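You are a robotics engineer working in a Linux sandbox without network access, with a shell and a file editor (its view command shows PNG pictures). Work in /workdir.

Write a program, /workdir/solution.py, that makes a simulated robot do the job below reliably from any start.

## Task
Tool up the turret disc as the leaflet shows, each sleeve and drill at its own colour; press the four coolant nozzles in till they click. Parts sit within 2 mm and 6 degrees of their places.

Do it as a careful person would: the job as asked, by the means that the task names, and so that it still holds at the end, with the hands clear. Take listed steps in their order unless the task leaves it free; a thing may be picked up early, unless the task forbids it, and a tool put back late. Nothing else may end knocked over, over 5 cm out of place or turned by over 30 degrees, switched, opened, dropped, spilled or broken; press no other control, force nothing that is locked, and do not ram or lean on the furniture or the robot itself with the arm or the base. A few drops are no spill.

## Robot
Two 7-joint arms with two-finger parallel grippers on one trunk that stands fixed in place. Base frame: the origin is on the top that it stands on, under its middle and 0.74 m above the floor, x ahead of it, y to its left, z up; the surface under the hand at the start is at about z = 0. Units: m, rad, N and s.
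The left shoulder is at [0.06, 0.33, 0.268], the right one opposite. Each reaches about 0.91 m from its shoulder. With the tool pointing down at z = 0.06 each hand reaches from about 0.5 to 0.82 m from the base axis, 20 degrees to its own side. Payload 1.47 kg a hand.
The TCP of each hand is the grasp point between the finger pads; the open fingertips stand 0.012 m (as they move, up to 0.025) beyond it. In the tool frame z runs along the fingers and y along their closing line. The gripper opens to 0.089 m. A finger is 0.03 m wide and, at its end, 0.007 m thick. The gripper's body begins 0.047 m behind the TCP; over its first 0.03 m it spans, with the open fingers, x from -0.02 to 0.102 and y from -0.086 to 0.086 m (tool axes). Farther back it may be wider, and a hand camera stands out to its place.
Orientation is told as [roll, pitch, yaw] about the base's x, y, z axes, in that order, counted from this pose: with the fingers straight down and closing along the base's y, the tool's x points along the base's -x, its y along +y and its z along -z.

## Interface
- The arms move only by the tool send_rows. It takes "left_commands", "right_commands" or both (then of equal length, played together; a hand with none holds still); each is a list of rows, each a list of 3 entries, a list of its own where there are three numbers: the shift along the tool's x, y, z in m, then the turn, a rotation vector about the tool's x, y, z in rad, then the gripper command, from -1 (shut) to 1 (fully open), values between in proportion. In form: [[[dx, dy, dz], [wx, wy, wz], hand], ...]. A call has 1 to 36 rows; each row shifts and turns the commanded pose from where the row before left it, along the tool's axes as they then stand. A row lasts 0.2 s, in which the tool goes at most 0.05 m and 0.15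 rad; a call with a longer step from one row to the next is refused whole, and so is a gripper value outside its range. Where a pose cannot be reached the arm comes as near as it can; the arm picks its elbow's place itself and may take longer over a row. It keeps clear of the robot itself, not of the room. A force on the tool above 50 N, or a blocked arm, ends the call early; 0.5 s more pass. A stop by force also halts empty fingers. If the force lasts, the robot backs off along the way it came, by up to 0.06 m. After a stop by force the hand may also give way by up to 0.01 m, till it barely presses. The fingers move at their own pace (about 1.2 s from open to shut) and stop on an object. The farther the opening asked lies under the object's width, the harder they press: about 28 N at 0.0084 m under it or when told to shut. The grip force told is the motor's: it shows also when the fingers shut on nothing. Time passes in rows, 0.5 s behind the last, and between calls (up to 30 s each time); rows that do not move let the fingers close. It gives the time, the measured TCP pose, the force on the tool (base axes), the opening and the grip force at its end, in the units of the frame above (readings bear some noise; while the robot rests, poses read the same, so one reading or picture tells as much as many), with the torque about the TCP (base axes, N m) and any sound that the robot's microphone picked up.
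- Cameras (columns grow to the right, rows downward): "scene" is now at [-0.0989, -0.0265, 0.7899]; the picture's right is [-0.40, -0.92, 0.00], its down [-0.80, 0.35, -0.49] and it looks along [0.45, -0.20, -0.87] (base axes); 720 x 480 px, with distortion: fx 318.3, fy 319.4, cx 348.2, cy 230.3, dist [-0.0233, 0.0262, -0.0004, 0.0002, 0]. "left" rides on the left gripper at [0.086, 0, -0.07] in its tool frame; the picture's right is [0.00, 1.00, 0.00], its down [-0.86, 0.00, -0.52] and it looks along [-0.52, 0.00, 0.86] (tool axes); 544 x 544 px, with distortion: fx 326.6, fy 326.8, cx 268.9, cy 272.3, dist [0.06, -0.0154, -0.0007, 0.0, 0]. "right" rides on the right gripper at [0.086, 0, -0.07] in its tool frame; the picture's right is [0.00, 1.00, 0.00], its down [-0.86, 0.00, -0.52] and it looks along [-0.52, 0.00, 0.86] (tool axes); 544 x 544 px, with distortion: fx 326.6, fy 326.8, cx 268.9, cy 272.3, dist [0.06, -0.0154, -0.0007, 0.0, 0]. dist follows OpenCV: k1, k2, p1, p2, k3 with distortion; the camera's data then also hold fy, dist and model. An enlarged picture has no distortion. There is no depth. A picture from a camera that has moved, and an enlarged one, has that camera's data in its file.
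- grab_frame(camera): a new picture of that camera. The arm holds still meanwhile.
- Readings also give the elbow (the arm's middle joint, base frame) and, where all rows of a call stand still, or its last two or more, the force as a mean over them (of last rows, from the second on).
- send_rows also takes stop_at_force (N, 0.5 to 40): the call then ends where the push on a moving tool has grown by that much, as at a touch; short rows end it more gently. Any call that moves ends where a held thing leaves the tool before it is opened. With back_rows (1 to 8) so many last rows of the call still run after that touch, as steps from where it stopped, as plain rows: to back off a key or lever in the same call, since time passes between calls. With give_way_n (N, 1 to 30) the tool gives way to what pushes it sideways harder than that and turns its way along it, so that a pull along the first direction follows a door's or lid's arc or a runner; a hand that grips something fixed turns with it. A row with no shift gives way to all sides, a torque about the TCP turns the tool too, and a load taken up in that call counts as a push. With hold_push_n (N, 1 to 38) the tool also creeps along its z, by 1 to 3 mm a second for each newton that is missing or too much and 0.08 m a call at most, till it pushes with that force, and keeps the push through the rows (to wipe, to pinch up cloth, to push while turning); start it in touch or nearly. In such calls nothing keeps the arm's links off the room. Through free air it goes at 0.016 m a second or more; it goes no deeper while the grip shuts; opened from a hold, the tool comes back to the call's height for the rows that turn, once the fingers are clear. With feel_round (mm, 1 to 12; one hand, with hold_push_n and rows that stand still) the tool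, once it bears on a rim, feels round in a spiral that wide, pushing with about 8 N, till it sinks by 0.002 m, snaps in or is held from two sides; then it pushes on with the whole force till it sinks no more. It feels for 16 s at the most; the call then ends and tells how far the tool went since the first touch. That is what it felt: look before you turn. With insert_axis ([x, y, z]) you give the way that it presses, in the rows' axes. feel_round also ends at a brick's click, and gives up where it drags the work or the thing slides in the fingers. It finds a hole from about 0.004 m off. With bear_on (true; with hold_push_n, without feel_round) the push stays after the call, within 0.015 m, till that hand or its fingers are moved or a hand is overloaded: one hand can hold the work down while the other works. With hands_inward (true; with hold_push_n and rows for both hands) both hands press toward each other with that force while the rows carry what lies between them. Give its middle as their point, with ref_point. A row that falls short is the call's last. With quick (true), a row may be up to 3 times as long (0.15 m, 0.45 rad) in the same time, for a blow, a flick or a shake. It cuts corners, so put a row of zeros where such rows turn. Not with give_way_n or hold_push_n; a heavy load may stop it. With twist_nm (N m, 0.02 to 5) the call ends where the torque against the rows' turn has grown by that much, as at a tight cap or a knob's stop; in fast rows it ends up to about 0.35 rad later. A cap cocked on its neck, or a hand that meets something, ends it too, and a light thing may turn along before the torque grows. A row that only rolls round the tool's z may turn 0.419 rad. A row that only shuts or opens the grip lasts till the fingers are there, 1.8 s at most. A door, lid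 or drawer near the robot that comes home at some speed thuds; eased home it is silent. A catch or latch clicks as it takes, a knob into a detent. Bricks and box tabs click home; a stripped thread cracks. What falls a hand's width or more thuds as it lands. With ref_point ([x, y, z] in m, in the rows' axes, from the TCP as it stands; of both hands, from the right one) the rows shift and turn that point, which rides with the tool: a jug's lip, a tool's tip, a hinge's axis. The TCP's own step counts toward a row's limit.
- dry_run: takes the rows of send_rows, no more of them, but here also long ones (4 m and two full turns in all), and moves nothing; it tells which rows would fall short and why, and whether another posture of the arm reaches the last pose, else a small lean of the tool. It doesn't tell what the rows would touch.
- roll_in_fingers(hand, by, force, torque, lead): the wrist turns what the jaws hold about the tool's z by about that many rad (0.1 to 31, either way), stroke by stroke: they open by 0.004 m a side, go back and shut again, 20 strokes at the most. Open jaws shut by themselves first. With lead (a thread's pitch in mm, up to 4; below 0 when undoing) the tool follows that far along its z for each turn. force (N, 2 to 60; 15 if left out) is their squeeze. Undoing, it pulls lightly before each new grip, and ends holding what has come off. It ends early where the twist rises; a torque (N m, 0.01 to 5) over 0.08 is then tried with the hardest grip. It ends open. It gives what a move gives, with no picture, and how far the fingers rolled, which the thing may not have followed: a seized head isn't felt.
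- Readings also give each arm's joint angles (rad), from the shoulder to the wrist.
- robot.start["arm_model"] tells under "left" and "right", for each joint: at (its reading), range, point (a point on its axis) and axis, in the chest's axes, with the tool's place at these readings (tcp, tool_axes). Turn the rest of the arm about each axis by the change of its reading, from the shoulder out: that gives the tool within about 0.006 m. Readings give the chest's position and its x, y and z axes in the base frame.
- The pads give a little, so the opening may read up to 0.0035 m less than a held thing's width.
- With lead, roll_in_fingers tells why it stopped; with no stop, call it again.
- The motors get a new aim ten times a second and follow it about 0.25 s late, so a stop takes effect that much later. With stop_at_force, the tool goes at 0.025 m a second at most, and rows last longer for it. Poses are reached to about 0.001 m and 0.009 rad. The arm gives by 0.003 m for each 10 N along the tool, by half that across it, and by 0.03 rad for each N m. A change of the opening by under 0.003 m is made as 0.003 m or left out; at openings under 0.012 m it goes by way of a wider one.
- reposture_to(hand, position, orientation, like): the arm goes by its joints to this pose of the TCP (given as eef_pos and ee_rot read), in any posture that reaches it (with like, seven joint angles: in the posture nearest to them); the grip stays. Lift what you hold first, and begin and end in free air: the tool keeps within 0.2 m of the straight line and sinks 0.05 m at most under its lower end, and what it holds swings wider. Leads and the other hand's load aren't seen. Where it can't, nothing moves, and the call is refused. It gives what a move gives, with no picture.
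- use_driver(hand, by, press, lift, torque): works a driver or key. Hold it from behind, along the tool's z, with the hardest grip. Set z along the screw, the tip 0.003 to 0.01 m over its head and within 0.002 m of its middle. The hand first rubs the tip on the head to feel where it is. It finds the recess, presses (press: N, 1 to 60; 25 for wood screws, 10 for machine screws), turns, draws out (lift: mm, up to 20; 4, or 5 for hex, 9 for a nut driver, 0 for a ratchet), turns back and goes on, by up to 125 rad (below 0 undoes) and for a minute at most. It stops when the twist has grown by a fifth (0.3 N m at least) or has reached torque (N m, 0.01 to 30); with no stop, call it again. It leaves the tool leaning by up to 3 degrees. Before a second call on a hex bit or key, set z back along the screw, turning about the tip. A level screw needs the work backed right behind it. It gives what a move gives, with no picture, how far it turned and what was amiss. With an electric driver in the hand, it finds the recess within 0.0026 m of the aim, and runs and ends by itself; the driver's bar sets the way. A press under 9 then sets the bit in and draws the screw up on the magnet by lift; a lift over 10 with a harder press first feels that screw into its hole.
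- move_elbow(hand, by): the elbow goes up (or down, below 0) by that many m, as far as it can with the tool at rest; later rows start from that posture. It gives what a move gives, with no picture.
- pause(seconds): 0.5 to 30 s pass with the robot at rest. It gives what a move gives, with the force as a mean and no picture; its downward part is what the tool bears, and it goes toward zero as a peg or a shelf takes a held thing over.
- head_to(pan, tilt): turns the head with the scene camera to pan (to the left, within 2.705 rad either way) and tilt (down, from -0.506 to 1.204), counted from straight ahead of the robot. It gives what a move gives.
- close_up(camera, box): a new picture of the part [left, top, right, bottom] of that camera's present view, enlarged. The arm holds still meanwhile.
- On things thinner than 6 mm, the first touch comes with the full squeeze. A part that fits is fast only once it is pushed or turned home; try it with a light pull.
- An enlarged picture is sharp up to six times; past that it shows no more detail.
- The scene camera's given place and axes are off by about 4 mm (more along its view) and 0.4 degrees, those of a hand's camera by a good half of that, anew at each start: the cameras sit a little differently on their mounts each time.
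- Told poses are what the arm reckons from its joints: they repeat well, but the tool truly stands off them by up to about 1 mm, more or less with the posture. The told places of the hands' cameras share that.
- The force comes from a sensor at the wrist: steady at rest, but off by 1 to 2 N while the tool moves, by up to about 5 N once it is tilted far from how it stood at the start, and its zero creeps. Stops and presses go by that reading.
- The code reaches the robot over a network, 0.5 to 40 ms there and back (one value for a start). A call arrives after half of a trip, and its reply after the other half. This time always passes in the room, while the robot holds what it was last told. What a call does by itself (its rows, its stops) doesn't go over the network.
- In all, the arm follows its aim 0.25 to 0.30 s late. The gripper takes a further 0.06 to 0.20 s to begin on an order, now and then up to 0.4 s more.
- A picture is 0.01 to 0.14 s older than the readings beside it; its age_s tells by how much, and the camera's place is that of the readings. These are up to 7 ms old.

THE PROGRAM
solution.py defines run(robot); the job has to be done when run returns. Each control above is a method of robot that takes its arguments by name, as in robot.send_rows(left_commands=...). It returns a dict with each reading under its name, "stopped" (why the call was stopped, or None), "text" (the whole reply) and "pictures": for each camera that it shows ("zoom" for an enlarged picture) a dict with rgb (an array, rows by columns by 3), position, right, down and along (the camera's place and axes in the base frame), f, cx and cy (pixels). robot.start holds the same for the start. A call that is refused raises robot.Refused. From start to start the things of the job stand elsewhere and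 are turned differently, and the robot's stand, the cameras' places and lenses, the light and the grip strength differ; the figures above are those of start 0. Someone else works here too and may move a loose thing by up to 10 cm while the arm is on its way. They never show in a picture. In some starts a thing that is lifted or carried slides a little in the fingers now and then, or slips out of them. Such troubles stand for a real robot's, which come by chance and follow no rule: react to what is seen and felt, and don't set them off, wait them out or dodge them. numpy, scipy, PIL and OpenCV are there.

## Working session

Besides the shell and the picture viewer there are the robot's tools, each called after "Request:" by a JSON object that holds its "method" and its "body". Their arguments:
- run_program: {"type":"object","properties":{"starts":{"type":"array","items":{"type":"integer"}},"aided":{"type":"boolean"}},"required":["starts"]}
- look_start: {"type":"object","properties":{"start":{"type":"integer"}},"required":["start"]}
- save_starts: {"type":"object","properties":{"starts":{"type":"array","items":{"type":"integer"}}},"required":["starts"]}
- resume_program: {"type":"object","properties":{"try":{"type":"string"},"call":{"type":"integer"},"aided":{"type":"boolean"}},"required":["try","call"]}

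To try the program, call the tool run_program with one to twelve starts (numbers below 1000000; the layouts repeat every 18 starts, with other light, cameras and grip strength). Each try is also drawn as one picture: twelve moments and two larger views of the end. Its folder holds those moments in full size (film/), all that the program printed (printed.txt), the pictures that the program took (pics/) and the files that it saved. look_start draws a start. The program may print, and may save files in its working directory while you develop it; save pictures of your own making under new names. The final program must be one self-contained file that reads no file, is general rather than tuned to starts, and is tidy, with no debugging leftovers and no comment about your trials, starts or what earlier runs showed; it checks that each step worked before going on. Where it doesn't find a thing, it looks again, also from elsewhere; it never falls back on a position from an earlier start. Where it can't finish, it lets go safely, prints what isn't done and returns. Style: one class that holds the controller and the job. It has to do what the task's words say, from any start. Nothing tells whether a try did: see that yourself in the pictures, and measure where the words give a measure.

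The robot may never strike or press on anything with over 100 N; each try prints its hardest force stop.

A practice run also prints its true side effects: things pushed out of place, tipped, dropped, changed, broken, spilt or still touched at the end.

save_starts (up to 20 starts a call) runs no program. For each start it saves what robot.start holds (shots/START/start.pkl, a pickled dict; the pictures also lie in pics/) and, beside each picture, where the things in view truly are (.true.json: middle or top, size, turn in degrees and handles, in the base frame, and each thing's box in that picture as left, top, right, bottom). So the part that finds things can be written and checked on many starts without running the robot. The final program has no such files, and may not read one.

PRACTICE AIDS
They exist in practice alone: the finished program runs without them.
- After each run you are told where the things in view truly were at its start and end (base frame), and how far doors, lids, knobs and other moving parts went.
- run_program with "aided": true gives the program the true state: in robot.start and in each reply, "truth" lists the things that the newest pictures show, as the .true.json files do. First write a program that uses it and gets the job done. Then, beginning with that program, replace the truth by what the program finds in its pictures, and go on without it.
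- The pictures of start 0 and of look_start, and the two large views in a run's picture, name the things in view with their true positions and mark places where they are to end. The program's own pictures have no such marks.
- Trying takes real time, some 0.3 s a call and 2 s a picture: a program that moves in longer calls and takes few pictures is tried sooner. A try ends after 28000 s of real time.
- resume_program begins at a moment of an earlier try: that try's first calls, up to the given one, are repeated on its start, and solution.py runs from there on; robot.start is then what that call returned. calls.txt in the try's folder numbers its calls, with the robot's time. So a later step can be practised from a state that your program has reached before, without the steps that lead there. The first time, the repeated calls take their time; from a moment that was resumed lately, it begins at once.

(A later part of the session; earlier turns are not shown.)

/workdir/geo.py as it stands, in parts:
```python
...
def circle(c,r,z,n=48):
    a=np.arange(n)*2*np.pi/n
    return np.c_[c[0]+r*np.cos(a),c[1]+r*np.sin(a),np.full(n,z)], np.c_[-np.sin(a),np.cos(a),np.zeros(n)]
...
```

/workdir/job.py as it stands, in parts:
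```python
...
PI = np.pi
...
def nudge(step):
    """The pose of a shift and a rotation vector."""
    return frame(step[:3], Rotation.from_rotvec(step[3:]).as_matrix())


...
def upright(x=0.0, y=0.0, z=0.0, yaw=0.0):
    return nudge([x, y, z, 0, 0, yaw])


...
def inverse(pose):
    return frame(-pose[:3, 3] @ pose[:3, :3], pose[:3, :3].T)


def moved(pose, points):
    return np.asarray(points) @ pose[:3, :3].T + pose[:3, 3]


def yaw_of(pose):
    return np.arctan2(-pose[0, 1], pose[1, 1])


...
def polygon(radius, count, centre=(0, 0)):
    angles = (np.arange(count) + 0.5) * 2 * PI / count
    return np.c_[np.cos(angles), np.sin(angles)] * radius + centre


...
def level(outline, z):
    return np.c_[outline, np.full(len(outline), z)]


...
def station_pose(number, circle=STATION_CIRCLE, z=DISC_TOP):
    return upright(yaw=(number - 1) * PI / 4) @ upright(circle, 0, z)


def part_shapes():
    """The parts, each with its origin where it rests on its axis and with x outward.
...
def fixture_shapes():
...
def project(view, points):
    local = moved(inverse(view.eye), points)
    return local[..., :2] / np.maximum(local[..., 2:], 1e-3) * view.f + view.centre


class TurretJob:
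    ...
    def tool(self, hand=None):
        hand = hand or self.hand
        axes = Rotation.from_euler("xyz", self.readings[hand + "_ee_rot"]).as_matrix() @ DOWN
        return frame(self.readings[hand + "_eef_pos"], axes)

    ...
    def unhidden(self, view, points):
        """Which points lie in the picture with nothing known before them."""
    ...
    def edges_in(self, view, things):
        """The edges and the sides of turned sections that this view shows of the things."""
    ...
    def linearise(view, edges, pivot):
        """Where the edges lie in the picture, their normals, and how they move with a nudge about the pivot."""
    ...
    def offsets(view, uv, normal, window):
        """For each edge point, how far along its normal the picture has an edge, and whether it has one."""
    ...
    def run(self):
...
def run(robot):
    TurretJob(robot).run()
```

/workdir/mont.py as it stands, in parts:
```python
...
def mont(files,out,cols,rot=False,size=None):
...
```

```bash
cd /workdir; sed -n 898,1040p job.py; cat geo.py | head -80; cat mont.py
```

```text
    @staticmethod
    def hover_height(part):
        return max(0.06, part.shape.top - part.shape.tips + 0.025)

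    def plan(self, part, seat):
        """A grasp and a turn on the seat that the working hand can reach all the way."""
        for grasp, turn in self.options(part, seat):
            take, put = part.pose @ grasp, seat @ upright(yaw=turn) @ grasp
            over_take, over_put = raised(take, self.hover_height(part)), raised(put, 0.06)
            there = next(self.routes(self.polar_now(), self.polar(over_take), self.outline(self.jaw_gap(part))), None)
            carried = self.outline(part.shape.width, part, inverse(grasp))
            back = next(self.routes(self.polar(over_take), self.polar(over_put), carried, [part]), None)
            if there and back:
                poses = there + [take, over_take] + back + [put]
                if self.in_reach(poses, [len(there) - 1, len(there), len(there) + 1, len(poses) - 2]):
                    return grasp, turn
        return None

    def pick(self, part, grasp):
        shape = part.shape
        self.opening[self.hand] = self.jaw_gap(part)
        self.travel(raised(part.pose @ grasp, self.hover_height(part)))
        view = self.look(self.around(part.pose, 0.055, 0, shape.top))
        if not self.measure(view, part.on, inverse(part.on.pose) @ part.pose):
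            raise Trouble(f"the {part.name} is not where it was")
        turn = 0.1 if shape.keyed else 1e-6
        if not self.fit_or_keep(view, [part], part.pose, (0.001, 0.001, 0, 0, 0, turn),
                                (0.0005, 0.0005, 1e-5, 1e-4, 1e-4, turn), 0.3):
            raise Trouble(f"the {part.name} is not to be seen")
        take = part.pose @ grasp
        self.settle_at(raised(take, shape.top - shape.tips + 0.004), 0.02)
        stopped = self.send(self.rows_through(self.straight(self.tool(), take, 0.005)) + [self.row()], stop_at_force=8)
        self.note("down", stopped, self.force(), np.round(step_of(inverse(take) @ self.tool()) * 1000, 2))
        if stopped:
            raise Trouble(f"the fingers met something at the {part.name}")
        self.in_hand = inverse(self.tool()) @ part.pose
        self.in_hand[1, 3] = 0
        self.set_opening(0)
        self.note("shut", self.width(), self.readings[self.hand + "_finger_force"], self.force(),
                  np.round(step_of(inverse(take) @ self.tool()) * 1000, 2))
        if abs(self.width() - shape.width) > 0.005:
            raise Trouble(f"the {part.name} is not in the fingers")
        self.held, part.on = part, None
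        self.follow(self.straight(self.tool(), raised(take, 0.04), 0.008) + [raised(take, self.hover_height(part))])

    def measure_held(self):
        part = self.held
        part.pose = self.tool() @ self.in_hand
        view = self.look(self.around(part.pose, part.shape.width / 2 + 0.012, -part.shape.stem, part.shape.top))
        pivot = frame(moved(part.pose, (0, 0, part.shape.tips + 0.005)), view.tool[:3, :3])
        turn = 0.05 if part.name == "boring holder" else 1e-4
        self.fit(view, [part], pivot, (0.003, 0, 0.003, 0, 0.05, 0), (0.002, 0.0005, 0.002, 0.003, 0.05, turn))

    def lower(self, goal, rim):
        """Lowers the tool toward a pose till it bears on something; gives how far above that it stands."""
        heights, height = [], self.tool()[2, 3] - goal[2, 3]
        while height > -0.004:
            height -= 0.0015 if height < 0.012 or abs(height - rim) < 0.005 else 0.004
            heights.append(height)
        start = self.tool()
        base = raised(start, goal[2, 3] - start[2, 3])
        stopped = self.send(self.rows_through(raised(base, height) for height in heights), stop_at_force=6)
        left = self.tool()[2, 3] - goal[2, 3]
        self.note("lower", stopped, round(left * 1000, 2), self.force(), self.readings[self.hand + "_torque"],
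                  np.round(step_of(inverse(goal) @ self.tool()) * 1000, 2))
        return left

    def put(self, local):
        part, disc = self.held, self.fixtures["disc"]
        depth = part.shape.stem or BORE_TOP + FLANGE - BORE_FLOOR
        self.travel(raised(disc.pose @ local @ inverse(self.in_hand), max(0.06, depth + 0.025)))
        part.pose = self.tool() @ self.in_hand
        view = self.look(self.around(raised(disc.pose @ local, depth - part.shape.stem), 0.06))
        if not self.measure(view, disc, local):
            raise Trouble("the disc is not where it was")
        self.measure_held()
        goal = disc.pose @ local @ inverse(self.in_hand)
        self.settle_at(raised(goal, depth + 0.004), self.in_hand[2, 3] + part.shape.stem)
        left = self.lower(goal, depth)
        if part.name == "nozzle" and left < 0.005:
            self.send([self.row()] * 10, hold_push_n=36)
            self.note("press", self.readings["text"].replace("\n", "; "), self.tool()[2, 3] - goal[2, 3])
        elif left > 0.002:
            raise Trouble(f"the {part.name} does not go in")
        self.set_opening(self.jaw_gap(part))
        self.held, part.on, part.pose = None, disc, disc.pose @ local
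        self.shift_to(raised(goal, self.hover_height(part)), 0.02)
        view = self.look(self.around(part.pose, 0.055, 0, part.shape.top))
        self.measure(view, disc, local)
        self.fit(view, [part], part.pose, (0.001, 0.001, 0.002, 0, 0, 0), (0.001, 0.001, 0.003, 0.01, 0.01, 0.05 if part.shape.keyed else 1e-5))
        part.pose = disc.pose @ local

    def mount_part(self, name, local):
        disc = self.fixtures["disc"]
        source = "rack" if name == "nozzle" or "sleeve" in name else "block" if "drill" in name else None
        for hand in sorted(HANDS, key=lambda hand: hand != self.hand):
            self.use(hand)
            if source and not self.fixtures[source].inspected:
                self.inspect(self.fixtures[source])
            part = next(part for part in self.parts if part.name == name and part.on is not disc)
            if not part.on.inspected:
                self.inspect(part.on)
            plan = self.plan(part, disc.pose @ local)
            if plan:
                self.note("=====", name, hand, np.round(self.polar(part.pose @ plan[0]), 2),
                          np.round(self.polar(disc.pose @ local @ upright(yaw=plan[1]) @ plan[0]), 2))
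                self.pick(part, plan[0])
                self.put(local @ upright(yaw=plan[1]))
                return
        raise Trouble(f"neither hand reaches the {name}")

    def steps(self):
        colours = COLOUR_STATIONS.items()
        return ([("nozzle", station_pose(n, NOZZLE_CIRCLE, HUB_TOP)) for _, n in colours]
                + [(name, station_pose(n)) for name, n in HOLDER_STATIONS.items()]
                + [("boring holder", station_pose(n)) for _, n in colours]
                + [(colour + " sleeve", station_pose(n, z=DISC_TOP + BORE_TOP)) for colour, n in colours]
                + [(colour + " drill", station_pose(n, z=DISC_TOP + BORE_FLOOR)) for colour, n in colours])

    def run(self):
        try:
            self.park()
            self.survey()
            for name, local in self.steps():
                self.mount_part(name, local)
        except Trouble as trouble:
            print("Not done:", trouble)
            return
        self.park()


def run(robot):
    TurretJob(robot).run()
import numpy as np, cv2, pickle, json
from scipy.spatial.transform import Rotation as Rot
from scipy.optimize import least_squares
def load(f):
    if f.endswith('.pkl'): return pickle.load(open(f,'rb'))
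    d=json.load(open(f.replace('.png','.json'))); d={k:(np.array(v) if isinstance(v,list) else v) for k,v in d.items()}
    d['rgb']=cv2.imread(f)[:,:,::-1].copy(); return d
def frame(pic,cal=None):
    A=np.stack([pic['right'],pic['down'],pic['along']],1); U,_,V=np.linalg.svd(A); A=U@V; p=np.array(pic['position'])
    if cal is not None: p=p+A@cal[:3]; A=A@Rot.from_rotvec(cal[3:6]).as_matrix()
    return p,A
def proj(pic,P,cal=None):
    p,A=frame(pic,cal); Q=(np.asarray(P)-p)@A
    x=Q[...,0]/Q[...,2]; y=Q[...,1]/Q[...,2]
    if 'dist' in pic:
        k1,k2,p1,p2,k3=pic['dist']; r2=x*x+y*y; s=1+k1*r2+k2*r2*r2+k3*r2**3
        x,y=x*s+2*p1*x*y+p2*(r2+2*x*x), y*s+p1*(r2+2*y*y)+2*p2*x*y
    return np.stack([pic['f']*x+pic['cx'],pic.get('fy',pic['f'])*y+pic['cy']],-1)
def rays(pic,uv,cal=None):
    uv=np.atleast_2d(np.array(uv,float)); p,A=frame(pic,cal)
    K=np.array([[pic['f'],0,pic['cx']],[0,pic.get('fy',pic['f']),pic['cy']],[0,0,1]])
    n=cv2.undistortPoints(uv[:,None,:],K,np.array(pic.get('dist',np.zeros(5)),float))[:,0]
    d=np.c_[n,np.ones(len(n))]@A.T
    return p,d/np.linalg.norm(d,axis=1,keepdims=True)
def plane(pic,uv,z,cal=None):
    p,d=rays(pic,uv,cal); return p+d*((z-p[2])/d[:,2:])
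def tri(obs,cal=None):
    A=np.zeros((3,3));b=np.zeros(3)
    for pic,uv in obs:
        p,d=rays(pic,uv,cal); M=np.eye(3)-np.outer(d[0],d[0]); A+=M; b+=M@p
    return np.linalg.solve(A,b)
def rectify(pic,c,half,res,z,yaw=0,cal=None):
    g=np.arange(-half,half+res/2,res); u,v=np.meshgrid(g,g)
    ca,sa=np.cos(yaw),np.sin(yaw)
    P=np.stack([c[0]+ca*u+sa*v,c[1]+sa*u-ca*v,np.full_like(u,z)],-1)
    uv=proj(pic,P,cal).astype(np.float32)
    return cv2.remap(pic['rgb'],uv[...,0],uv[...,1],cv2.INTER_LINEAR)
def circle(c,r,z,n=48):
    a=np.arange(n)*2*np.pi/n
    return np.c_[c[0]+r*np.cos(a),c[1]+r*np.sin(a),np.full(n,z)], np.c_[-np.sin(a),np.cos(a),np.zeros(n)]
def poly(pts,z,n=10,closed=True):
    pts=np.array(pts,float); P=[];T=[]
    for i in range(len(pts) if closed else len(pts)-1):
        a,b=pts[i],pts[(i+1)%len(pts)]; t=np.linspace(.12,.88,n)[:,None]
        P.append(np.c_[a+(b-a)*t,np.full(n,z)]); T.append(np.tile(np.r_[(b-a)/np.linalg.norm(b-a),0],(n,1)))
    return np.vstack(P),np.vstack(T)
def octagon(ap,z,n=10):
    a=np.pi/8+np.arange(8)*np.pi/4; r=ap/np.cos(np.pi/8)
    return poly(np.c_[r*np.cos(a),r*np.sin(a)],z,n)
def cat(L): return np.vstack([l[0] for l in L]),np.vstack([l[1] for l in L])
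def place(PT,x,y,yaw,z=0):
    R=Rot.from_euler('z',yaw).as_matrix(); return PT[0]@R.T+[x,y,z],PT[1]@R.T
def finger_mask(pic,P):
    return np.ones(len(P),bool)
def search(pic,P,T,k,cal=None):
    uv=proj(pic,P,cal); t=proj(pic,P+T*1e-4,cal)-uv; t/=np.linalg.norm(t,axis=1,keepdims=True); n=np.c_[t[:,1],-t[:,0]]
    o=np.arange(-k-1,k+1.01,0.5); im=pic['rgb'].astype(np.float32)
    pr=0
    for s in (-1,0,1):
        q=(uv[:,None]+n[:,None]*o[None,:,None]+s*t[:,None]).astype(np.float32)
        pr=pr+cv2.remap(im,q[...,0],q[...,1],cv2.INTER_LINEAR,borderMode=cv2.BORDER_REPLICATE)/3
    g=np.linalg.norm(pr[:,2:]-pr[:,:-2],axis=2); o=o[1:-1]
    i=np.argmax(g[:,1:-1],1)+1; r=np.arange(len(P)); a,b,c=g[r,i-1],g[r,i],g[r,i+1]
    d=np.clip(0.5*(a-c)/np.minimum(a-2*b+c,-1e-6),-1,1)
    H,W=im.shape[:2]
    ok=(b>6)&(b>=a)&(b>=c)&(uv[:,0]>3)&(uv[:,1]>3)&(uv[:,0]<W-4)&(uv[:,1]<H-4)
    return uv+n*(o[i]+0.5*d)[:,None],n,ok
def fit(pics,model,x0,ks=(6,3,2,1.5),cal=None,verbose=True):
    x=np.array(x0,float)
    for k in ks:
        m=model(x); c=m[2] if len(m)>2 else cal
        obs=[search(p,m[0],m[1],k,c) for p in pics]
        def res(x):
            m=model(x); c=m[2] if len(m)>2 else cal
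            return np.concatenate([(((proj(p,m[0],c)-q)*n).sum(1))[ok] for p,(q,n,ok) in zip(pics,obs)])
        s=least_squares(res,x,loss='cauchy',f_scale=max(0.3,k/6),x_scale=1e-3); x=s.x
    if verbose: print('n',len(s.fun),'med',np.median(np.abs(s.fun)))
    return x
def draw(pic,P,cal=None,scale=2,col=(255,0,255)):
    im=cv2.resize(pic['rgb'][:,:,::-1],None,fx=scale,fy=scale,interpolation=cv2.INTER_CUBIC)
import cv2,numpy as np,sys
def mont(files,out,cols,rot=False,size=None):
    ims=[cv2.imread(f) if isinstance(f,str) else f for f in files]
    if rot: ims=[i[::-1,::-1] for i in ims]
    if size: ims=[cv2.resize(i,(size,int(size*i.shape[0]/i.shape[1])),interpolation=cv2.INTER_AREA) for i in ims]
    h=max(i.shape[0] for i in ims); w=max(i.shape[1] for i in ims)
    rows=(len(ims)+cols-1)//cols
    M=np.zeros((rows*h,cols*w,3),np.uint8)
    for k,i in enumerate(ims): M[k//cols*h:k//cols*h+i.shape[0],k%cols*w:k%cols*w+i.shape[1]]=i
    cv2.imwrite(out,M)
if __name__=='__main__':
    mont(sys.argv[3:],'v/a.png',int(sys.argv[1]),size=int(sys.argv[2]) or None)
```

View /workdir/start0/pics/000_scene.png

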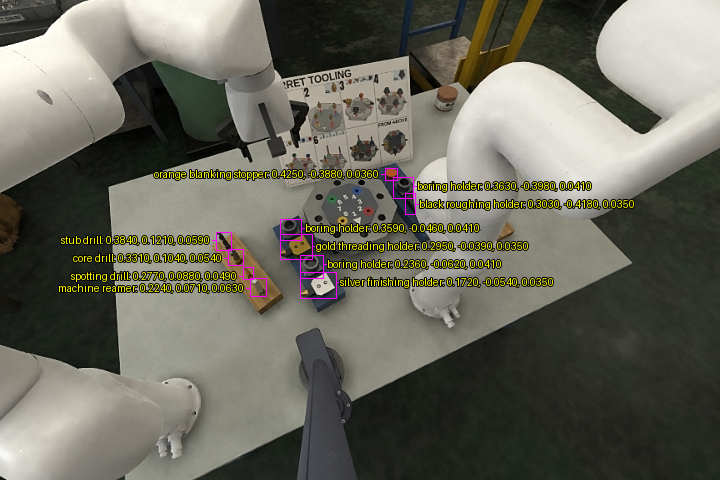

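```bash
cd /workdir; ./build; echo ok
```

```text
ok
```

Request:
{"method": "run_program", "body": {"starts": [0]}}

```text
start 0: the program ran to its end; ended at 92 s after 58 calls; force stops 0; side effects: turret nozzle6 is still touched; picture: runs/008_start0/film.png
truly, at the start (base frame, m): black roughing holder middle [0.303, -0.418, 0.035], turned -84.0 degrees; silver finishing holder middle [0.172, -0.054, 0.035], turned 97.0 degrees; gold threading holder middle [0.295, -0.039, 0.035], turned 97.0 degrees; orange blanking stopper middle [0.425, -0.388, 0.036], turned -84.0 degrees; boring holder middle [0.236, -0.062, 0.041], turned 97.0 degrees; boring holder middle [0.359, -0.046, 0.041], turned 97.0 degrees; boring holder middle [0.24, -0.412, 0.041], turned -84.0 degrees; boring holder middle [0.363, -0.398, 0.041], turned -84.0 degrees; green reducing sleeve middle [0.204, -0.543, 0.023], turned -87.0 degrees; machine reamer middle [0.224, 0.071, 0.063], turned -73.0 degrees; red reducing sleeve middle [0.26, -0.54, 0.023], turned -87.0 degrees; spotting drill middle [0.277, 0.088, 0.049], turned -73.0 degrees; yellow reducing sleeve middle [0.316, -0.536, 0.023], turned -87.0 degrees; core drill middle [0.331, 0.104, 0.054], turned -73.0 degrees; blue reducing sleeve middle [0.148, -0.546, 0.023], turned -87.0 degrees; stub drill middle [0.384, 0.121, 0.059], turned -73.0 degrees
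truly, at the end (base frame, m): black roughing holder middle [0.303, -0.418, 0.035], turned -84.0 degrees; silver finishing holder middle [0.172, -0.054, 0.035], turned 97.0 degrees; gold threading holder middle [0.295, -0.039, 0.035], turned 97.0 degrees; orange blanking stopper middle [0.425, -0.388, 0.036], turned -84.0 degrees; boring holder middle [0.236, -0.062, 0.041], turned 97.0 degrees; boring holder middle [0.359, -0.046, 0.041], turned 97.0 degrees; boring holder middle [0.24, -0.412, 0.041], turned -84.0 degrees; boring holder middle [0.363, -0.398, 0.041], turned -84.0 degrees; green reducing sleeve middle [0.204, -0.543, 0.023], turned -87.0 degrees; machine reamer middle [0.224, 0.071, 0.063], turned -73.0 degrees; red reducing sleeve middle [0.26, -0.54, 0.023], turned -87.0 degrees; spotting drill middle [0.277, 0.088, 0.049], turned -73.0 degrees; yellow reducing sleeve middle [0.316, -0.536, 0.023], turned -87.0 degrees; core drill middle [0.331, 0.104, 0.054], turned -73.0 degrees; stub drill middle [0.384, 0.121, 0.059], turned -73.0 degrees; coolant nozzle middle [0.313, -0.257, 0.093], turned -14.0 degrees
[ WARN:0@35.339] global loadsave.cpp:1063 imwrite_ Unsupported depth image for selected encoder is fallbacked to CV_8U.
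Not done: the nozzle does not go in
```

```bash
cd /workdir; cat runs/008_start0/log.txt; tail -12 runs/008_start0/replies.txt
```

```text
[6s c4 v1] spot disc 0.34 [ 0.781  0.032 -0.733]
[6s c4 v1] spot rack 0.62 [0.309 0.084 1.676]
[6s c4 v1] spot block 0.85 [0.301 0.092 1.885]
[6s c4 v1] spot gold carrier 0.66 [ 0.265 -0.059  1.676]
[6s c4 v1] spot orange carrier 0.34 [ 0.199 -0.06  -1.571]
[13s c7 v2] spot disc 0.37 [ 0.699 -0.712 -1.571]
[13s c7 v2] spot rack 0.88 [ 0.226 -0.57  -1.571]
[13s c7 v2] spot block 0.61 [ 0.231 -0.577 -1.361]
[13s c7 v2] spot gold carrier 0.35 [ 0.155 -0.632 -2.723]
[13s c7 v2] spot orange carrier 0.54 [ 0.333 -0.426 -1.257]
[18s c9 v3] spot disc 0.56 [ 0.35  -0.225  3.142]
[18s c9 v3] spot rack 0.79 [ 0.232 -0.567 -1.466]
[18s c9 v3] spot block 0.49 [ 0.248 -0.569 -1.257]
[18s c9 v3] spot gold carrier 0.46 [ 0.328 -0.401 -1.466]
[18s c9 v3] spot orange carrier 0.71 [ 0.334 -0.401 -1.466]
[22s c11 v4] spot disc 0.74 [ 0.349 -0.222  3.142]
[22s c11 v4] spot rack 0.61 [0.31  0.074 1.676]
[22s c11 v4] spot block 0.77 [0.311 0.082 1.885]
[22s c11 v4] spot gold carrier 0.76 [ 0.268 -0.063  1.676]
[22s c11 v4] spot orange carrier 0.43 [ 0.331 -0.394 -1.571]
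[22s c11 v4] leaflet 0.6152010786198647 [ 0.594 -0.307  0.    -0.    -0.    -1.631]
[33s c15 v5] fit disc 1607 0.78 [ 1.43 -2.26 -2.96 -2.77 -2.45  0.11]
[43s c19 v6] fit disc 1342 0.75 [-0.27  2.57  1.44  3.99 -7.73 -1.23]
[46s c22 v7] fit disc 1424 0.73 [ -1.41   2.23   0.97   3.54 -10.84   0.75]
[50s c25 v8] fit disc 1406 0.72 [-4.49  1.7   0.89  8.68  5.64  1.82]
[54s c28 v9] fit disc 1394 0.73 [-3.38 -1.13  0.75 -5.36  7.2   1.32]
[58s c31 v10] fit disc 1415 0.73 [-0.72 -0.01  0.91 -7.77 -8.06  1.37]
[60s c34 v11] fit disc 1410 0.75 [ 0.19 -0.64  1.43 -7.94 -7.75  2.06]
[64s c37 v12] fit disc 1370 0.74 [-4.47 -1.85  1.74 -7.31 10.29 -1.43]
[69s c40 v13] fit disc 1425 0.76 [-4.2   2.32  1.19 10.28  5.28  1.12]
[69s c40 v13] calibrated 8 [ 1.05  1.66 -0.56 -4.79 -5.85 -0.67 -2.59  0.62 -0.37 -0.17 -0.11 -1.27] 0.317
[74s c43 v14] fit rack 1584 0.9 [-3.83  7.56 -1.05  0.99  2.95 54.47]
[74s c43 v14] colours [[1.1799999475479126, 2.5999999046325684, 2.809999942779541, 0.019999999552965164], [0.05000000074505806, 2.549999952316284, 1.6799999475479126, 1.149999976158142], [2.5199999809265137, 0.019999999552965164, 0.8899999856948853, 2.559999942779541], [1.6299999952316284, 0.8700000047683716, 0.0, 2.8299999237060547]]
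[74s c44 v14] ===== nozzle right [-1.24  0.28  0.05  5.48 -0.  ] [0.29 0.26 0.1  5.21 0.  ]
[77s c47 v15] fit rack 463 0.78 [-0.1   0.07  0.01  3.47  3.7   2.54]
[77s c47 v15] fit nozzle 131 0.73 [ 0.23 -0.16  0.    0.   -0.    0.  ]
[79s c48 v15] settle [ 0.08 -0.14  0.04] [0.     0.     0.0006]
[81s c49 v15] down None [ 0.5 -0.2  0.1] [-0.49  0.49  0.64  0.    0.    0.61]
[82s c50 v15] shut 0.0147 27.5 [ 0.4 -0.2  0.1] [-0.49  0.49  0.74  0.    0.    0.61]
[88s c54 v16] fit disc 359 0.65 [ 2.62  0.09  2.58  0.43  1.2  -2.65]
[88s c55 v17] fit nozzle 85 0.49 [ 0.25  0.07 -0.65 -0.02  7.91  0.  ]
[90s c56 v17] settle [-0.21 -0.42  0.06] [-0.005  -0.002   0.0034]
[90s c57 v17] settle [-0.2  -0.05 -0.24] [ 0.007   0.003  -0.0056]
[92s c58 v17] lower stopped in row 7 (right hand): the force on the tool changed by as much as was asked; the commanded pose now lies on the row's line, as far along as the tool got 5.34 [0.5 0.1 0.8] [0.01, 0.06, 0.01] [-0.21  0.13 -5.34  7.01  2.98 -5.56]
[92s c58 v17] real time 98.28599333763123 cpu 11.119148795
44 dry_run right {'right_commands': 26} None None None F None w None None j None None ['every row is in reach']
45 dry_run right {'right_commands': 9} None None None F None w None None j None None ['every row is in reach']
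46 send_rows right {'right_commands': 11} 77.4 [0.1508, -0.5961, 0.1154] [0.0, 0.0, -2.038] F [0.5, -0.1, 0.0] w 0.0269 0.0 j [-0.78, -0.543, -0.504, 2.838, -0.349, 0.82, -2.082] None []
48 send_rows right {'right_commands': 3} 78.8 [0.1508, -0.5962, 0.0819] [0.0, 0.0, -2.038] F [0.7, -0.1, 0.1] w 0.0269 0.0 j [-0.763, -0.428, -0.55, 2.878, -0.358, 0.667, -2.087] None []
49 send_rows right {'right_commands': 7, 'stop_at_force': 8} 80.8 [0.1511, -0.597, 0.0543] [0.0, 0.0, -2.038] F [0.5, -0.2, 0.1] w 0.0269 0.0 j [-0.731, -0.307, -0.59, 2.897, -0.34, 0.527, -2.105] None []
50 send_rows right {'right_commands': 1} 82.1 [0.1511, -0.597, 0.0542] [0.0, 0.0, -2.038] F [0.4, -0.2, 0.1] w 0.0147 27.5 j [-0.731, -0.307, -0.59, 2.897, -0.34, 0.527, -2.107] None []
51 send_rows right {'right_commands': 8} 84.3 [0.151, -0.5958, 0.1163] [0.0, 0.0, -2.038] F [0.4, -0.1, -0.3] w 0.0147 27.7 j [-0.768, -0.548, -0.515, 2.838, -0.356, 0.826, -2.073] None []
52 dry_run right {'right_commands': 14} None None None F None w None None j None None ['every row is in reach']
53 send_rows right {'right_commands': 16} 88.1 [0.3101, -0.257, 0.1606] [-0.002, 0.0, -0.784] F [0.5, -0.3, -0.3] w 0.0147 28.3 j [0.152, -0.693, 0.133, 2.829, 0.099, 1.004, -2.155] None []
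56 send_rows right {'right_commands': 3} 89.5 [0.313, -0.2574, 0.1159] [0.005, -0.002, -0.792] F [0.6, 0.0, -0.1] w 0.0147 27.9 j [0.157, -0.581, 0.138, 2.908, 0.105, 0.808, -2.149] None []
57 send_rows right {'right_commands': 2} 90.5 [0.3134, -0.2576, 0.1162] [-0.007, 0.003, -0.783] F [0.6, -0.2, -0.1] w 0.0147 28.1 j [0.155, -0.569, 0.138, 2.896, 0.099, 0.82, -2.154] None []
58 send_rows right {'right_commands': 11, 'stop_at_force': 6} 92.4 [0.3132, -0.2578, 0.1103] [-0.007, 0.003, -0.783] F [0.5, 0.1, 0.8] w 0.0147 27.3 j [0.157, -0.552, 0.136, 2.904, 0.099, 0.794, -2.154] stopped in row 7 (right hand): the force on the tool changed by as much as was asked; the commanded pose now lies on the row's line, as far along as the tool got ["stopped in row 7 (right hand): the force on the tool changed by as much as was asked; the commanded pose now lies on the row's line, as far along as the tool got"]
```

```bash
cd /workdir; cat > show.py <<'EOF'
"""python3 show.py RUN N[_k] ... : draws the fitted edges on the saved views -> v/a.png"""
import sys, pickle, glob, cv2, numpy as np, importlib
import job
from job import *
from mont import mont
class J(TurretJob):
    def __init__(s):
        s.shapes={**part_shapes(), **fixture_shapes()}; s.fixtures={}; s.parts=[]; s.held=None; s.verbose=True
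    def note(s,*w):
        if s.verbose: print(*w)
def load(run,tag):
    d=glob.glob(f'runs/{run}*')[0] if not run.startswith('runs') else run
    n,_,k=tag.partition('_'); 
    if k=='': k=sorted(glob.glob(f'{d}/fits/{int(n):03d}_*.pkl'))[-1][-5]
    st=pickle.load(open(f'{d}/fits/{int(n):03d}_{k}.pkl','rb'))
    j=J(); view=Record(**st['view']); view.rgb=cv2.imread(f'{d}/fits/{int(n):03d}.jpg')[:,:,::-1].astype(np.float32)
    view.image=cv2.GaussianBlur(view.rgb,(0,0),0.7)*(120/max(np.percentile(view.rgb,75),20))
    j.parts=[Record(name=nm,shape=j.shapes[nm],pose=p,on=None) for nm,p in st['things']]
    things=[j.parts[i] for i in st['idx']]
    return j,view,things,st
def draw(j,view,things,scale=1.5,dots=True):
    im=cv2.resize(np.clip(view.rgb[:,:,::-1]*min(2.0,170/np.percentile(view.rgb,85)),0,255).astype(np.uint8),None,fx=scale,fy=scale,interpolation=cv2.INTER_CUBIC)
    if dots:
        e=j.edges_in(view,things)
        for u,v in (project(view,e[:,:3])+0.5)*scale-0.5:
            cv2.circle(im,(int(u*16),int(v*16)),14,(255,0,255),-1,cv2.LINE_AA,4)
    return im
if __name__=='__main__':
    args=sys.argv[2:]; scale=1.4 if len(args)<=2 else 1.0
    ims=[]
    for tag in args:
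        raw=tag.endswith('r'); tag=tag.rstrip('r')
        j,view,things,st=load(sys.argv[1],tag)
        for t,p in zip(things,st['after']): t.pose=p
        im=draw(j,view,things,scale,not raw); cv2.putText(im,f"{tag} {things[0].name} {st['r']:.2f}",(5,18),0,0.55,(0,255,255),1,cv2.LINE_AA); ims.append(im)
    mont(ims,'v/a.png',min(len(ims),2 if len(ims) in (2,4) else 3))
EOF
python3 show.py 008 15_0 16 17 17r
```

```text
(no output)
```

View /workdir/v/a.png

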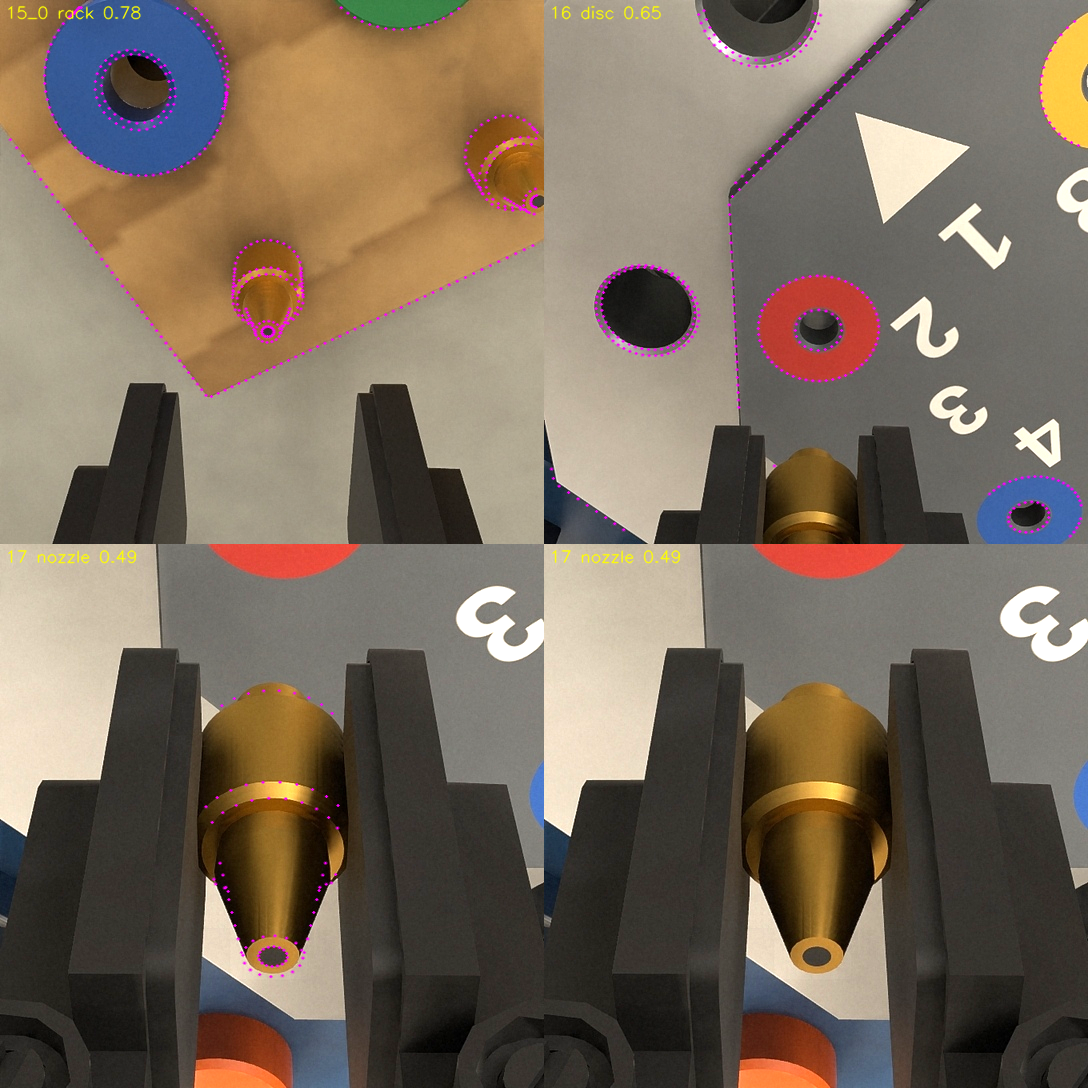

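```bash
cd /workdir; cat > m_disc2.py <<'EOF'
from show import *
np.set_printoptions(suppress=True,precision=2,linewidth=200)
V=[load('008',str(n)) for n in range(6,14)]
# per view: disc pose from fit; measure each hole's two rings separately (centre, radius, z)
def fit_edges(make,x0,wins=(6,3,2,1.5),sig=None):
    x=np.array(x0,float)
    for w in wins:
        obs=[]
        for j,view,things,st in V:
            pose=st['after'][0]; things[0].pose=pose
            e=make(x); P=moved(pose,e[:,:3]); E=np.c_[P,e[:,3:]@pose[:3,:3].T]
            ok=j.unhidden(view,P); uv,n,_=j.linearise(view,E,pose); off,found=j.offsets(view,uv,n,w)
            obs.append((view,pose,uv+n*off[:,None],n,ok&found))
        def res(x):
            e=make(x)
            return np.concatenate([((project(v,moved(p,e[:,:3]))-q)*n).sum(1)[ok] for v,p,q,n,ok in obs])
        s=least_squares(res,x,loss='cauchy',f_scale=0.3,x_scale=1e-3); x=s.x
    return x,np.median(abs(s.fun)),len(s.fun)
def ring(r,z,c,n=48):
    unit=polygon(1.0,n); return np.c_[level(unit*r+c,z),level(unit[:,::-1]*(-1,1),0)]
if __name__=='__main__':
  for n in range(1,9):
    def mk(x):
        c=moved(upright(yaw=(n-1)*PI/4),(x[0],x[1],0))[:2]
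        return np.vstack([ring(x[2],x[3],c),ring(x[4],x[5],c)])
    x,m,k=fit_edges(mk,[0.0913,0,0.0115,0.070,0.0105,0.069],wins=(4,2,1.5,1))
    print(n,x*1000,round(m,2),k)
  for n in (2,4,6,8):
    def mk(x):
        c=moved(upright(yaw=(n-1)*PI/4),(x[0],x[1],0))[:2]
        return np.vstack([ring(x[2],x[3],c),ring(x[4],x[5],c)])
    x,m,k=fit_edges(mk,[0.053,0,0.013,0.078,0.005,0.078],wins=(4,2,1.5,1))
    print(n,x*1000,round(m,2),k)
  def octa(ap,z):
    c=level(polygon(ap/np.cos(PI/8),8),z); t=np.linspace(.1,.9,20)[:,None]
    return np.vstack([np.c_[a+(b-a)*t,np.tile((b-a)/np.linalg.norm(b-a),(20,1))] for a,b in zip(c,np.roll(c,-1,0))])
  for x0 in ([0.12,0.07],[0.071,0.078],[0.071,0.070]):
    x,m,k=fit_edges(lambda x:octa(*x),x0,wins=(2,1.5,1)); print(x*1000,m,k)
EOF
python3 m_disc2.py; python3 show.py 008 7 7r
```

```text
1 [91.61  0.01 11.33 70.72 10.14 69.24] 0.15 713
2 [91.62 -0.01 11.33 70.63 10.15 69.19] 0.15 725
3 [91.62 -0.03 11.35 70.49 10.16 69.08] 0.17 710
4 [91.58 -0.01 11.33 70.73 10.15 69.28] 0.13 712
5 [91.56 -0.03 11.33 70.81 10.16 69.32] 0.17 682
6 [91.59  0.03 11.33 70.71 10.15 69.25] 0.16 715
7 [91.6   0.   11.33 70.7  10.14 69.26] 0.15 701
8 [91.62  0.03 11.34 70.51 10.15 69.13] 0.2 726
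2 [52.89  0.   12.95 78.36  5.32 78.45] 0.14 761
4 [52.83 -0.04 12.92 78.41  4.2  77.18] 0.13 753
6 [52.81  0.01 12.93 78.41  4.2  77.18] 0.14 756
8 [52.83  0.04 12.96 78.39  5.44 78.35] 0.12 768
[119.15  70.74] 0.28819274549508234 523
[71.12 77.28] 0.152233139400156 1249
[71.12 71.77] 0.1495037286300633 280
```

View /workdir/v/a.png

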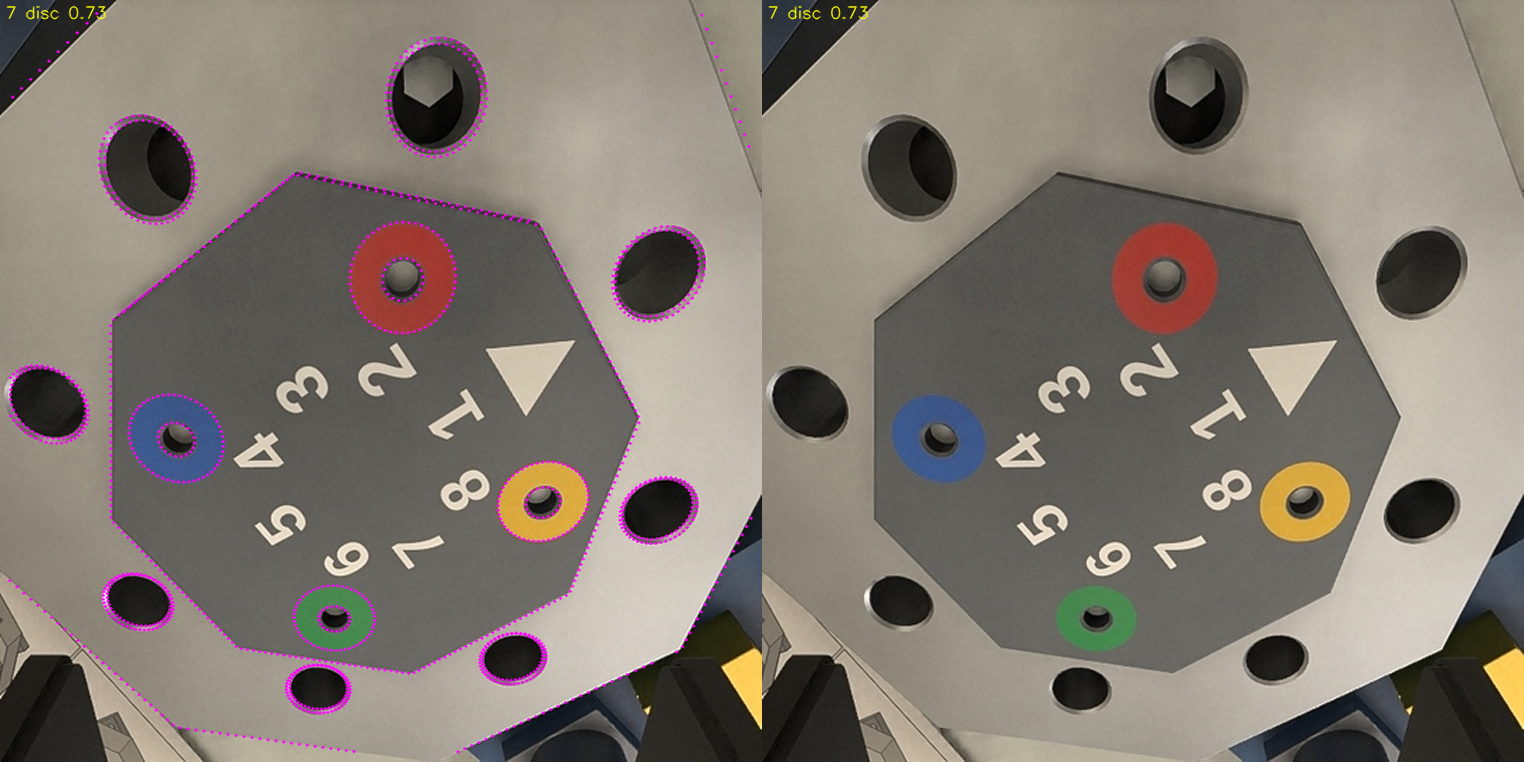

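```bash
cd /workdir; cat > m_disc3.py <<'EOF'
from m_disc2 import *
import pickle
# original told poses: view.tool ; mount from first view
mount0=inverse(V[0][1].tool)@V[0][1].eye
d0=V[0][3]['things'][0][1]
def octa(ap,z):
    c=level(polygon(ap/np.cos(PI/8),8),z); t=np.linspace(.1,.9,20)[:,None]
    return np.vstack([np.c_[a+(b-a)*t,np.tile((b-a)/np.linalg.norm(b-a),(20,1))] for a,b in zip(c,np.roll(c,-1,0))])
names='R rh ch chz ztop hub hubz rim rimz Rn ring ringz rn0 rn1 rn1z hubfoot'.split()
s0=np.array([91.6,10.15,1.2,1.2,70.7,71.1,77.3,119.15,70.7,52.85,12.95,78.4,5.35,4.2,77.2,71.1])/1000
def shape(s):
    d=dict(zip(names,s)); L=[]
    for n in range(1,9):
        c=station_pose(n,d['R'])[:2,3]; L+=[ring(d['rh']+d['ch'],d['ztop'],c),ring(d['rh'],d['ztop']-d['chz'],c)]
    for n in (2,4,6,8):
        c=station_pose(n,d['Rn'])[:2,3]; L+=[ring(d['ring'],d['ringz'],c),ring(d['rn0'],d['ringz'],c,24),ring(d['rn1'],d['rn1z'],c,24)]
    L+=[octa(d['hub'],d['hubz']),octa(d['rim'],d['rimz']),octa(d['hubfoot'],d['ztop'])]
    return np.vstack(L)
nv=len(V); ns=len(s0)
# x: shape, mount(6), disc(x,y,yaw), per-view tool error(6)
x=np.r_[s0,np.zeros(9+6*nv)]
def poses(x):
    m=mount0@nudge(x[ns:ns+6]); disc=upright(*(d0[:2,3]+x[ns+6:ns+8]),0,yaw_of(d0)+x[ns+8])
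    return disc,[v[1].tool@nudge(x[ns+9+6*i:ns+15+6*i])@m for i,v in enumerate(V)]
eyes0=[v[1].eye.copy() for v in V]
for it,w in enumerate((2,1.5,1.2,1)):
    obs=[]; e=shape(x[:ns]); disc,eyes=poses(x)
    for i,(j,view,things,st) in enumerate(V):
        if it==0: pose=st['after'][0]; view.eye=eyes0[i]
        else: pose=disc; view.eye=eyes[i]
        things[0].pose=pose@upright(z=-0.001)
        P=moved(pose,e[:,:3]); E=np.c_[P,e[:,3:]@pose[:3,:3].T]
        ok=j.unhidden(view,P); uv,n,_=j.linearise(view,E,pose); off,found=j.offsets(view,uv,n,w)
        obs.append((view,uv+n*off[:,None],n,ok&found))
    def res(x):
        e=shape(x[:ns]); disc,eyes=poses(x); P=moved(disc,e[:,:3]); out=[]
        for (v,q,n,ok),eye in zip(obs,eyes):
            v.eye=eye; r=((project(v,P[ok])-q[ok])*n[ok]).sum(1); out.append(r/np.sqrt(1+(r/0.5)**2/2 if it else 1)/1.0)
        out.append((x[ns+9:].reshape(-1,6)/([0.0004]*3+[0.001]*3)).ravel()); out.append(x[ns:ns+6]/([.002]*3+[.005]*3))
        return np.concatenate(out)
    s=least_squares(res,x,x_scale=1e-3); x=s.x
    print(np.median(abs(s.fun)))
print({k:round(v*1000,2) for k,v in zip(names,x)}); print(x[ns:ns+9]*1000); print(x[ns+9:].reshape(-1,6)*1000); print(poses(x)[0][:3,3], yaw_of(poses(x)[0]))
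EOF
python3 m_disc3.py
```

```text
0.1704233627996077
0.10714026746750474
0.11057726128517106
0.09332169957580606
{'R': np.float64(92.0), 'rh': np.float64(10.2), 'ch': np.float64(1.18), 'chz': np.float64(1.45), 'ztop': np.float64(69.5), 'hub': np.float64(71.42), 'hubz': np.float64(76.11), 'rim': np.float64(119.88), 'rimz': np.float64(69.1), 'Rn': np.float64(53.0), 'ring': np.float64(12.98), 'ringz': np.float64(77.48), 'rn0': np.float64(5.35), 'rn1': np.float64(4.21), 'rn1z': np.float64(76.25), 'hubfoot': np.float64(71.35)}
[ 1.1   1.66 -0.84 -4.05 -6.05 -0.79  2.53 -0.68 -1.33]
[[-0.02  0.06 -0.11 -0.09  0.36 -0.57]
 [ 0.07  0.11  0.04  0.34  0.39 -0.37]
 [-0.11 -0.02  0.03 -0.89 -0.51  0.5 ]
 [ 0.04 -0.06 -0.06 -0.08  0.19  0.34]
 [ 0.1  -0.01 -0.02  0.77 -0.08  0.35]
 [-0.2   0.02  0.1  -0.22 -0.67  0.88]
 [-0.15 -0.01  0.02  0.69  0.01 -0.81]
 [ 0.25 -0.04 -0.05 -0.27  0.2  -0.2 ]]
[ 0.35 -0.22  0.  ] 3.140370892884233
```

```bash
cd /workdir; cat > solution.py <<'EOF'
import numpy as np
def run(robot):
    f=open('log.txt','w')
    def go(sh,w,n=1,tag=''):
        r=robot.send_rows(right_commands=[[list(map(float,sh)),list(map(float,w)),-1]]+[[[0,0,0],[0,0,0],-1]]*n)
        print(tag,sh,w,r['clock'],r['right_eef_pos'],r['right_ee_rot'],r['right_joint angles'],file=f)
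    print(robot.start['right_eef_pos'],robot.start['right_ee_rot'],file=f)
    z=[0,0,0]
    go(z,z);go(z,z)
    for s in (1,-1):
        for i in range(6): go(z,[s*0.002,0,0])
    for s in (1,-1):
        for i in range(5): go(z,[0,0,s*0.002])
    for s in (1,-1):
        for i in range(6): go([s*0.0003,0,0],z)
    for s in (1,-1):
        for i in range(2): go([0,0,s*0.01],z)
    for s in (1,-1):
        for i in range(2): go([0,s*0.01,0],z)
    go(z,z,5)
EOF
```

```text
(no output)
```

Request:
{"method": "resume_program", "body": {"try": "008_start0", "call": 53}}

```text
start 0: the program ran to its end; ended at 132 s after 45 calls; force stops 0; side effects: turret nozzle6 is still touched; picture: runs/009_start0/film.png
truly, at the start (base frame, m): black roughing holder middle [0.303, -0.418, 0.035], turned -84.0 degrees; silver finishing holder middle [0.172, -0.054, 0.035], turned 97.0 degrees; gold threading holder middle [0.295, -0.039, 0.035], turned 97.0 degrees; orange blanking stopper middle [0.425, -0.388, 0.036], turned -84.0 degrees; boring holder middle [0.236, -0.062, 0.041], turned 97.0 degrees; boring holder middle [0.359, -0.046, 0.041], turned 97.0 degrees; boring holder middle [0.24, -0.412, 0.041], turned -84.0 degrees; boring holder middle [0.363, -0.398, 0.041], turned -84.0 degrees; green reducing sleeve middle [0.204, -0.543, 0.023], turned -87.0 degrees; machine reamer middle [0.224, 0.071, 0.063], turned -73.0 degrees; red reducing sleeve middle [0.26, -0.54, 0.023], turned -87.0 degrees; spotting drill middle [0.277, 0.088, 0.049], turned -73.0 degrees; yellow reducing sleeve middle [0.316, -0.536, 0.023], turned -87.0 degrees; core drill middle [0.331, 0.104, 0.054], turned -73.0 degrees; blue reducing sleeve middle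 [0.148, -0.546, 0.023], turned -87.0 degrees; stub drill middle [0.384, 0.121, 0.059], turned -73.0 degrees
truly, at the end (base frame, m): black roughing holder middle [0.303, -0.418, 0.035], turned -84.0 degrees; silver finishing holder middle [0.172, -0.054, 0.035], turned 97.0 degrees; gold threading holder middle [0.295, -0.039, 0.035], turned 97.0 degrees; orange blanking stopper middle [0.425, -0.388, 0.036], turned -84.0 degrees; boring holder middle [0.236, -0.062, 0.041], turned 97.0 degrees; boring holder middle [0.359, -0.046, 0.041], turned 97.0 degrees; boring holder middle [0.24, -0.412, 0.041], turned -84.0 degrees; boring holder middle [0.363, -0.398, 0.041], turned -84.0 degrees; green reducing sleeve middle [0.204, -0.543, 0.023], turned -87.0 degrees; machine reamer middle [0.224, 0.071, 0.063], turned -73.0 degrees; red reducing sleeve middle [0.26, -0.54, 0.023], turned -87.0 degrees; spotting drill middle [0.277, 0.088, 0.049], turned -73.0 degrees; yellow reducing sleeve middle [0.316, -0.536, 0.023], turned -87.0 degrees; core drill middle [0.331, 0.104, 0.054], turned -73.0 degrees; stub drill middle [0.384, 0.121, 0.059], turned -73.0 degrees; coolant nozzle middle [0.31, -0.257, 0.144], turned -14.0 degrees
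```

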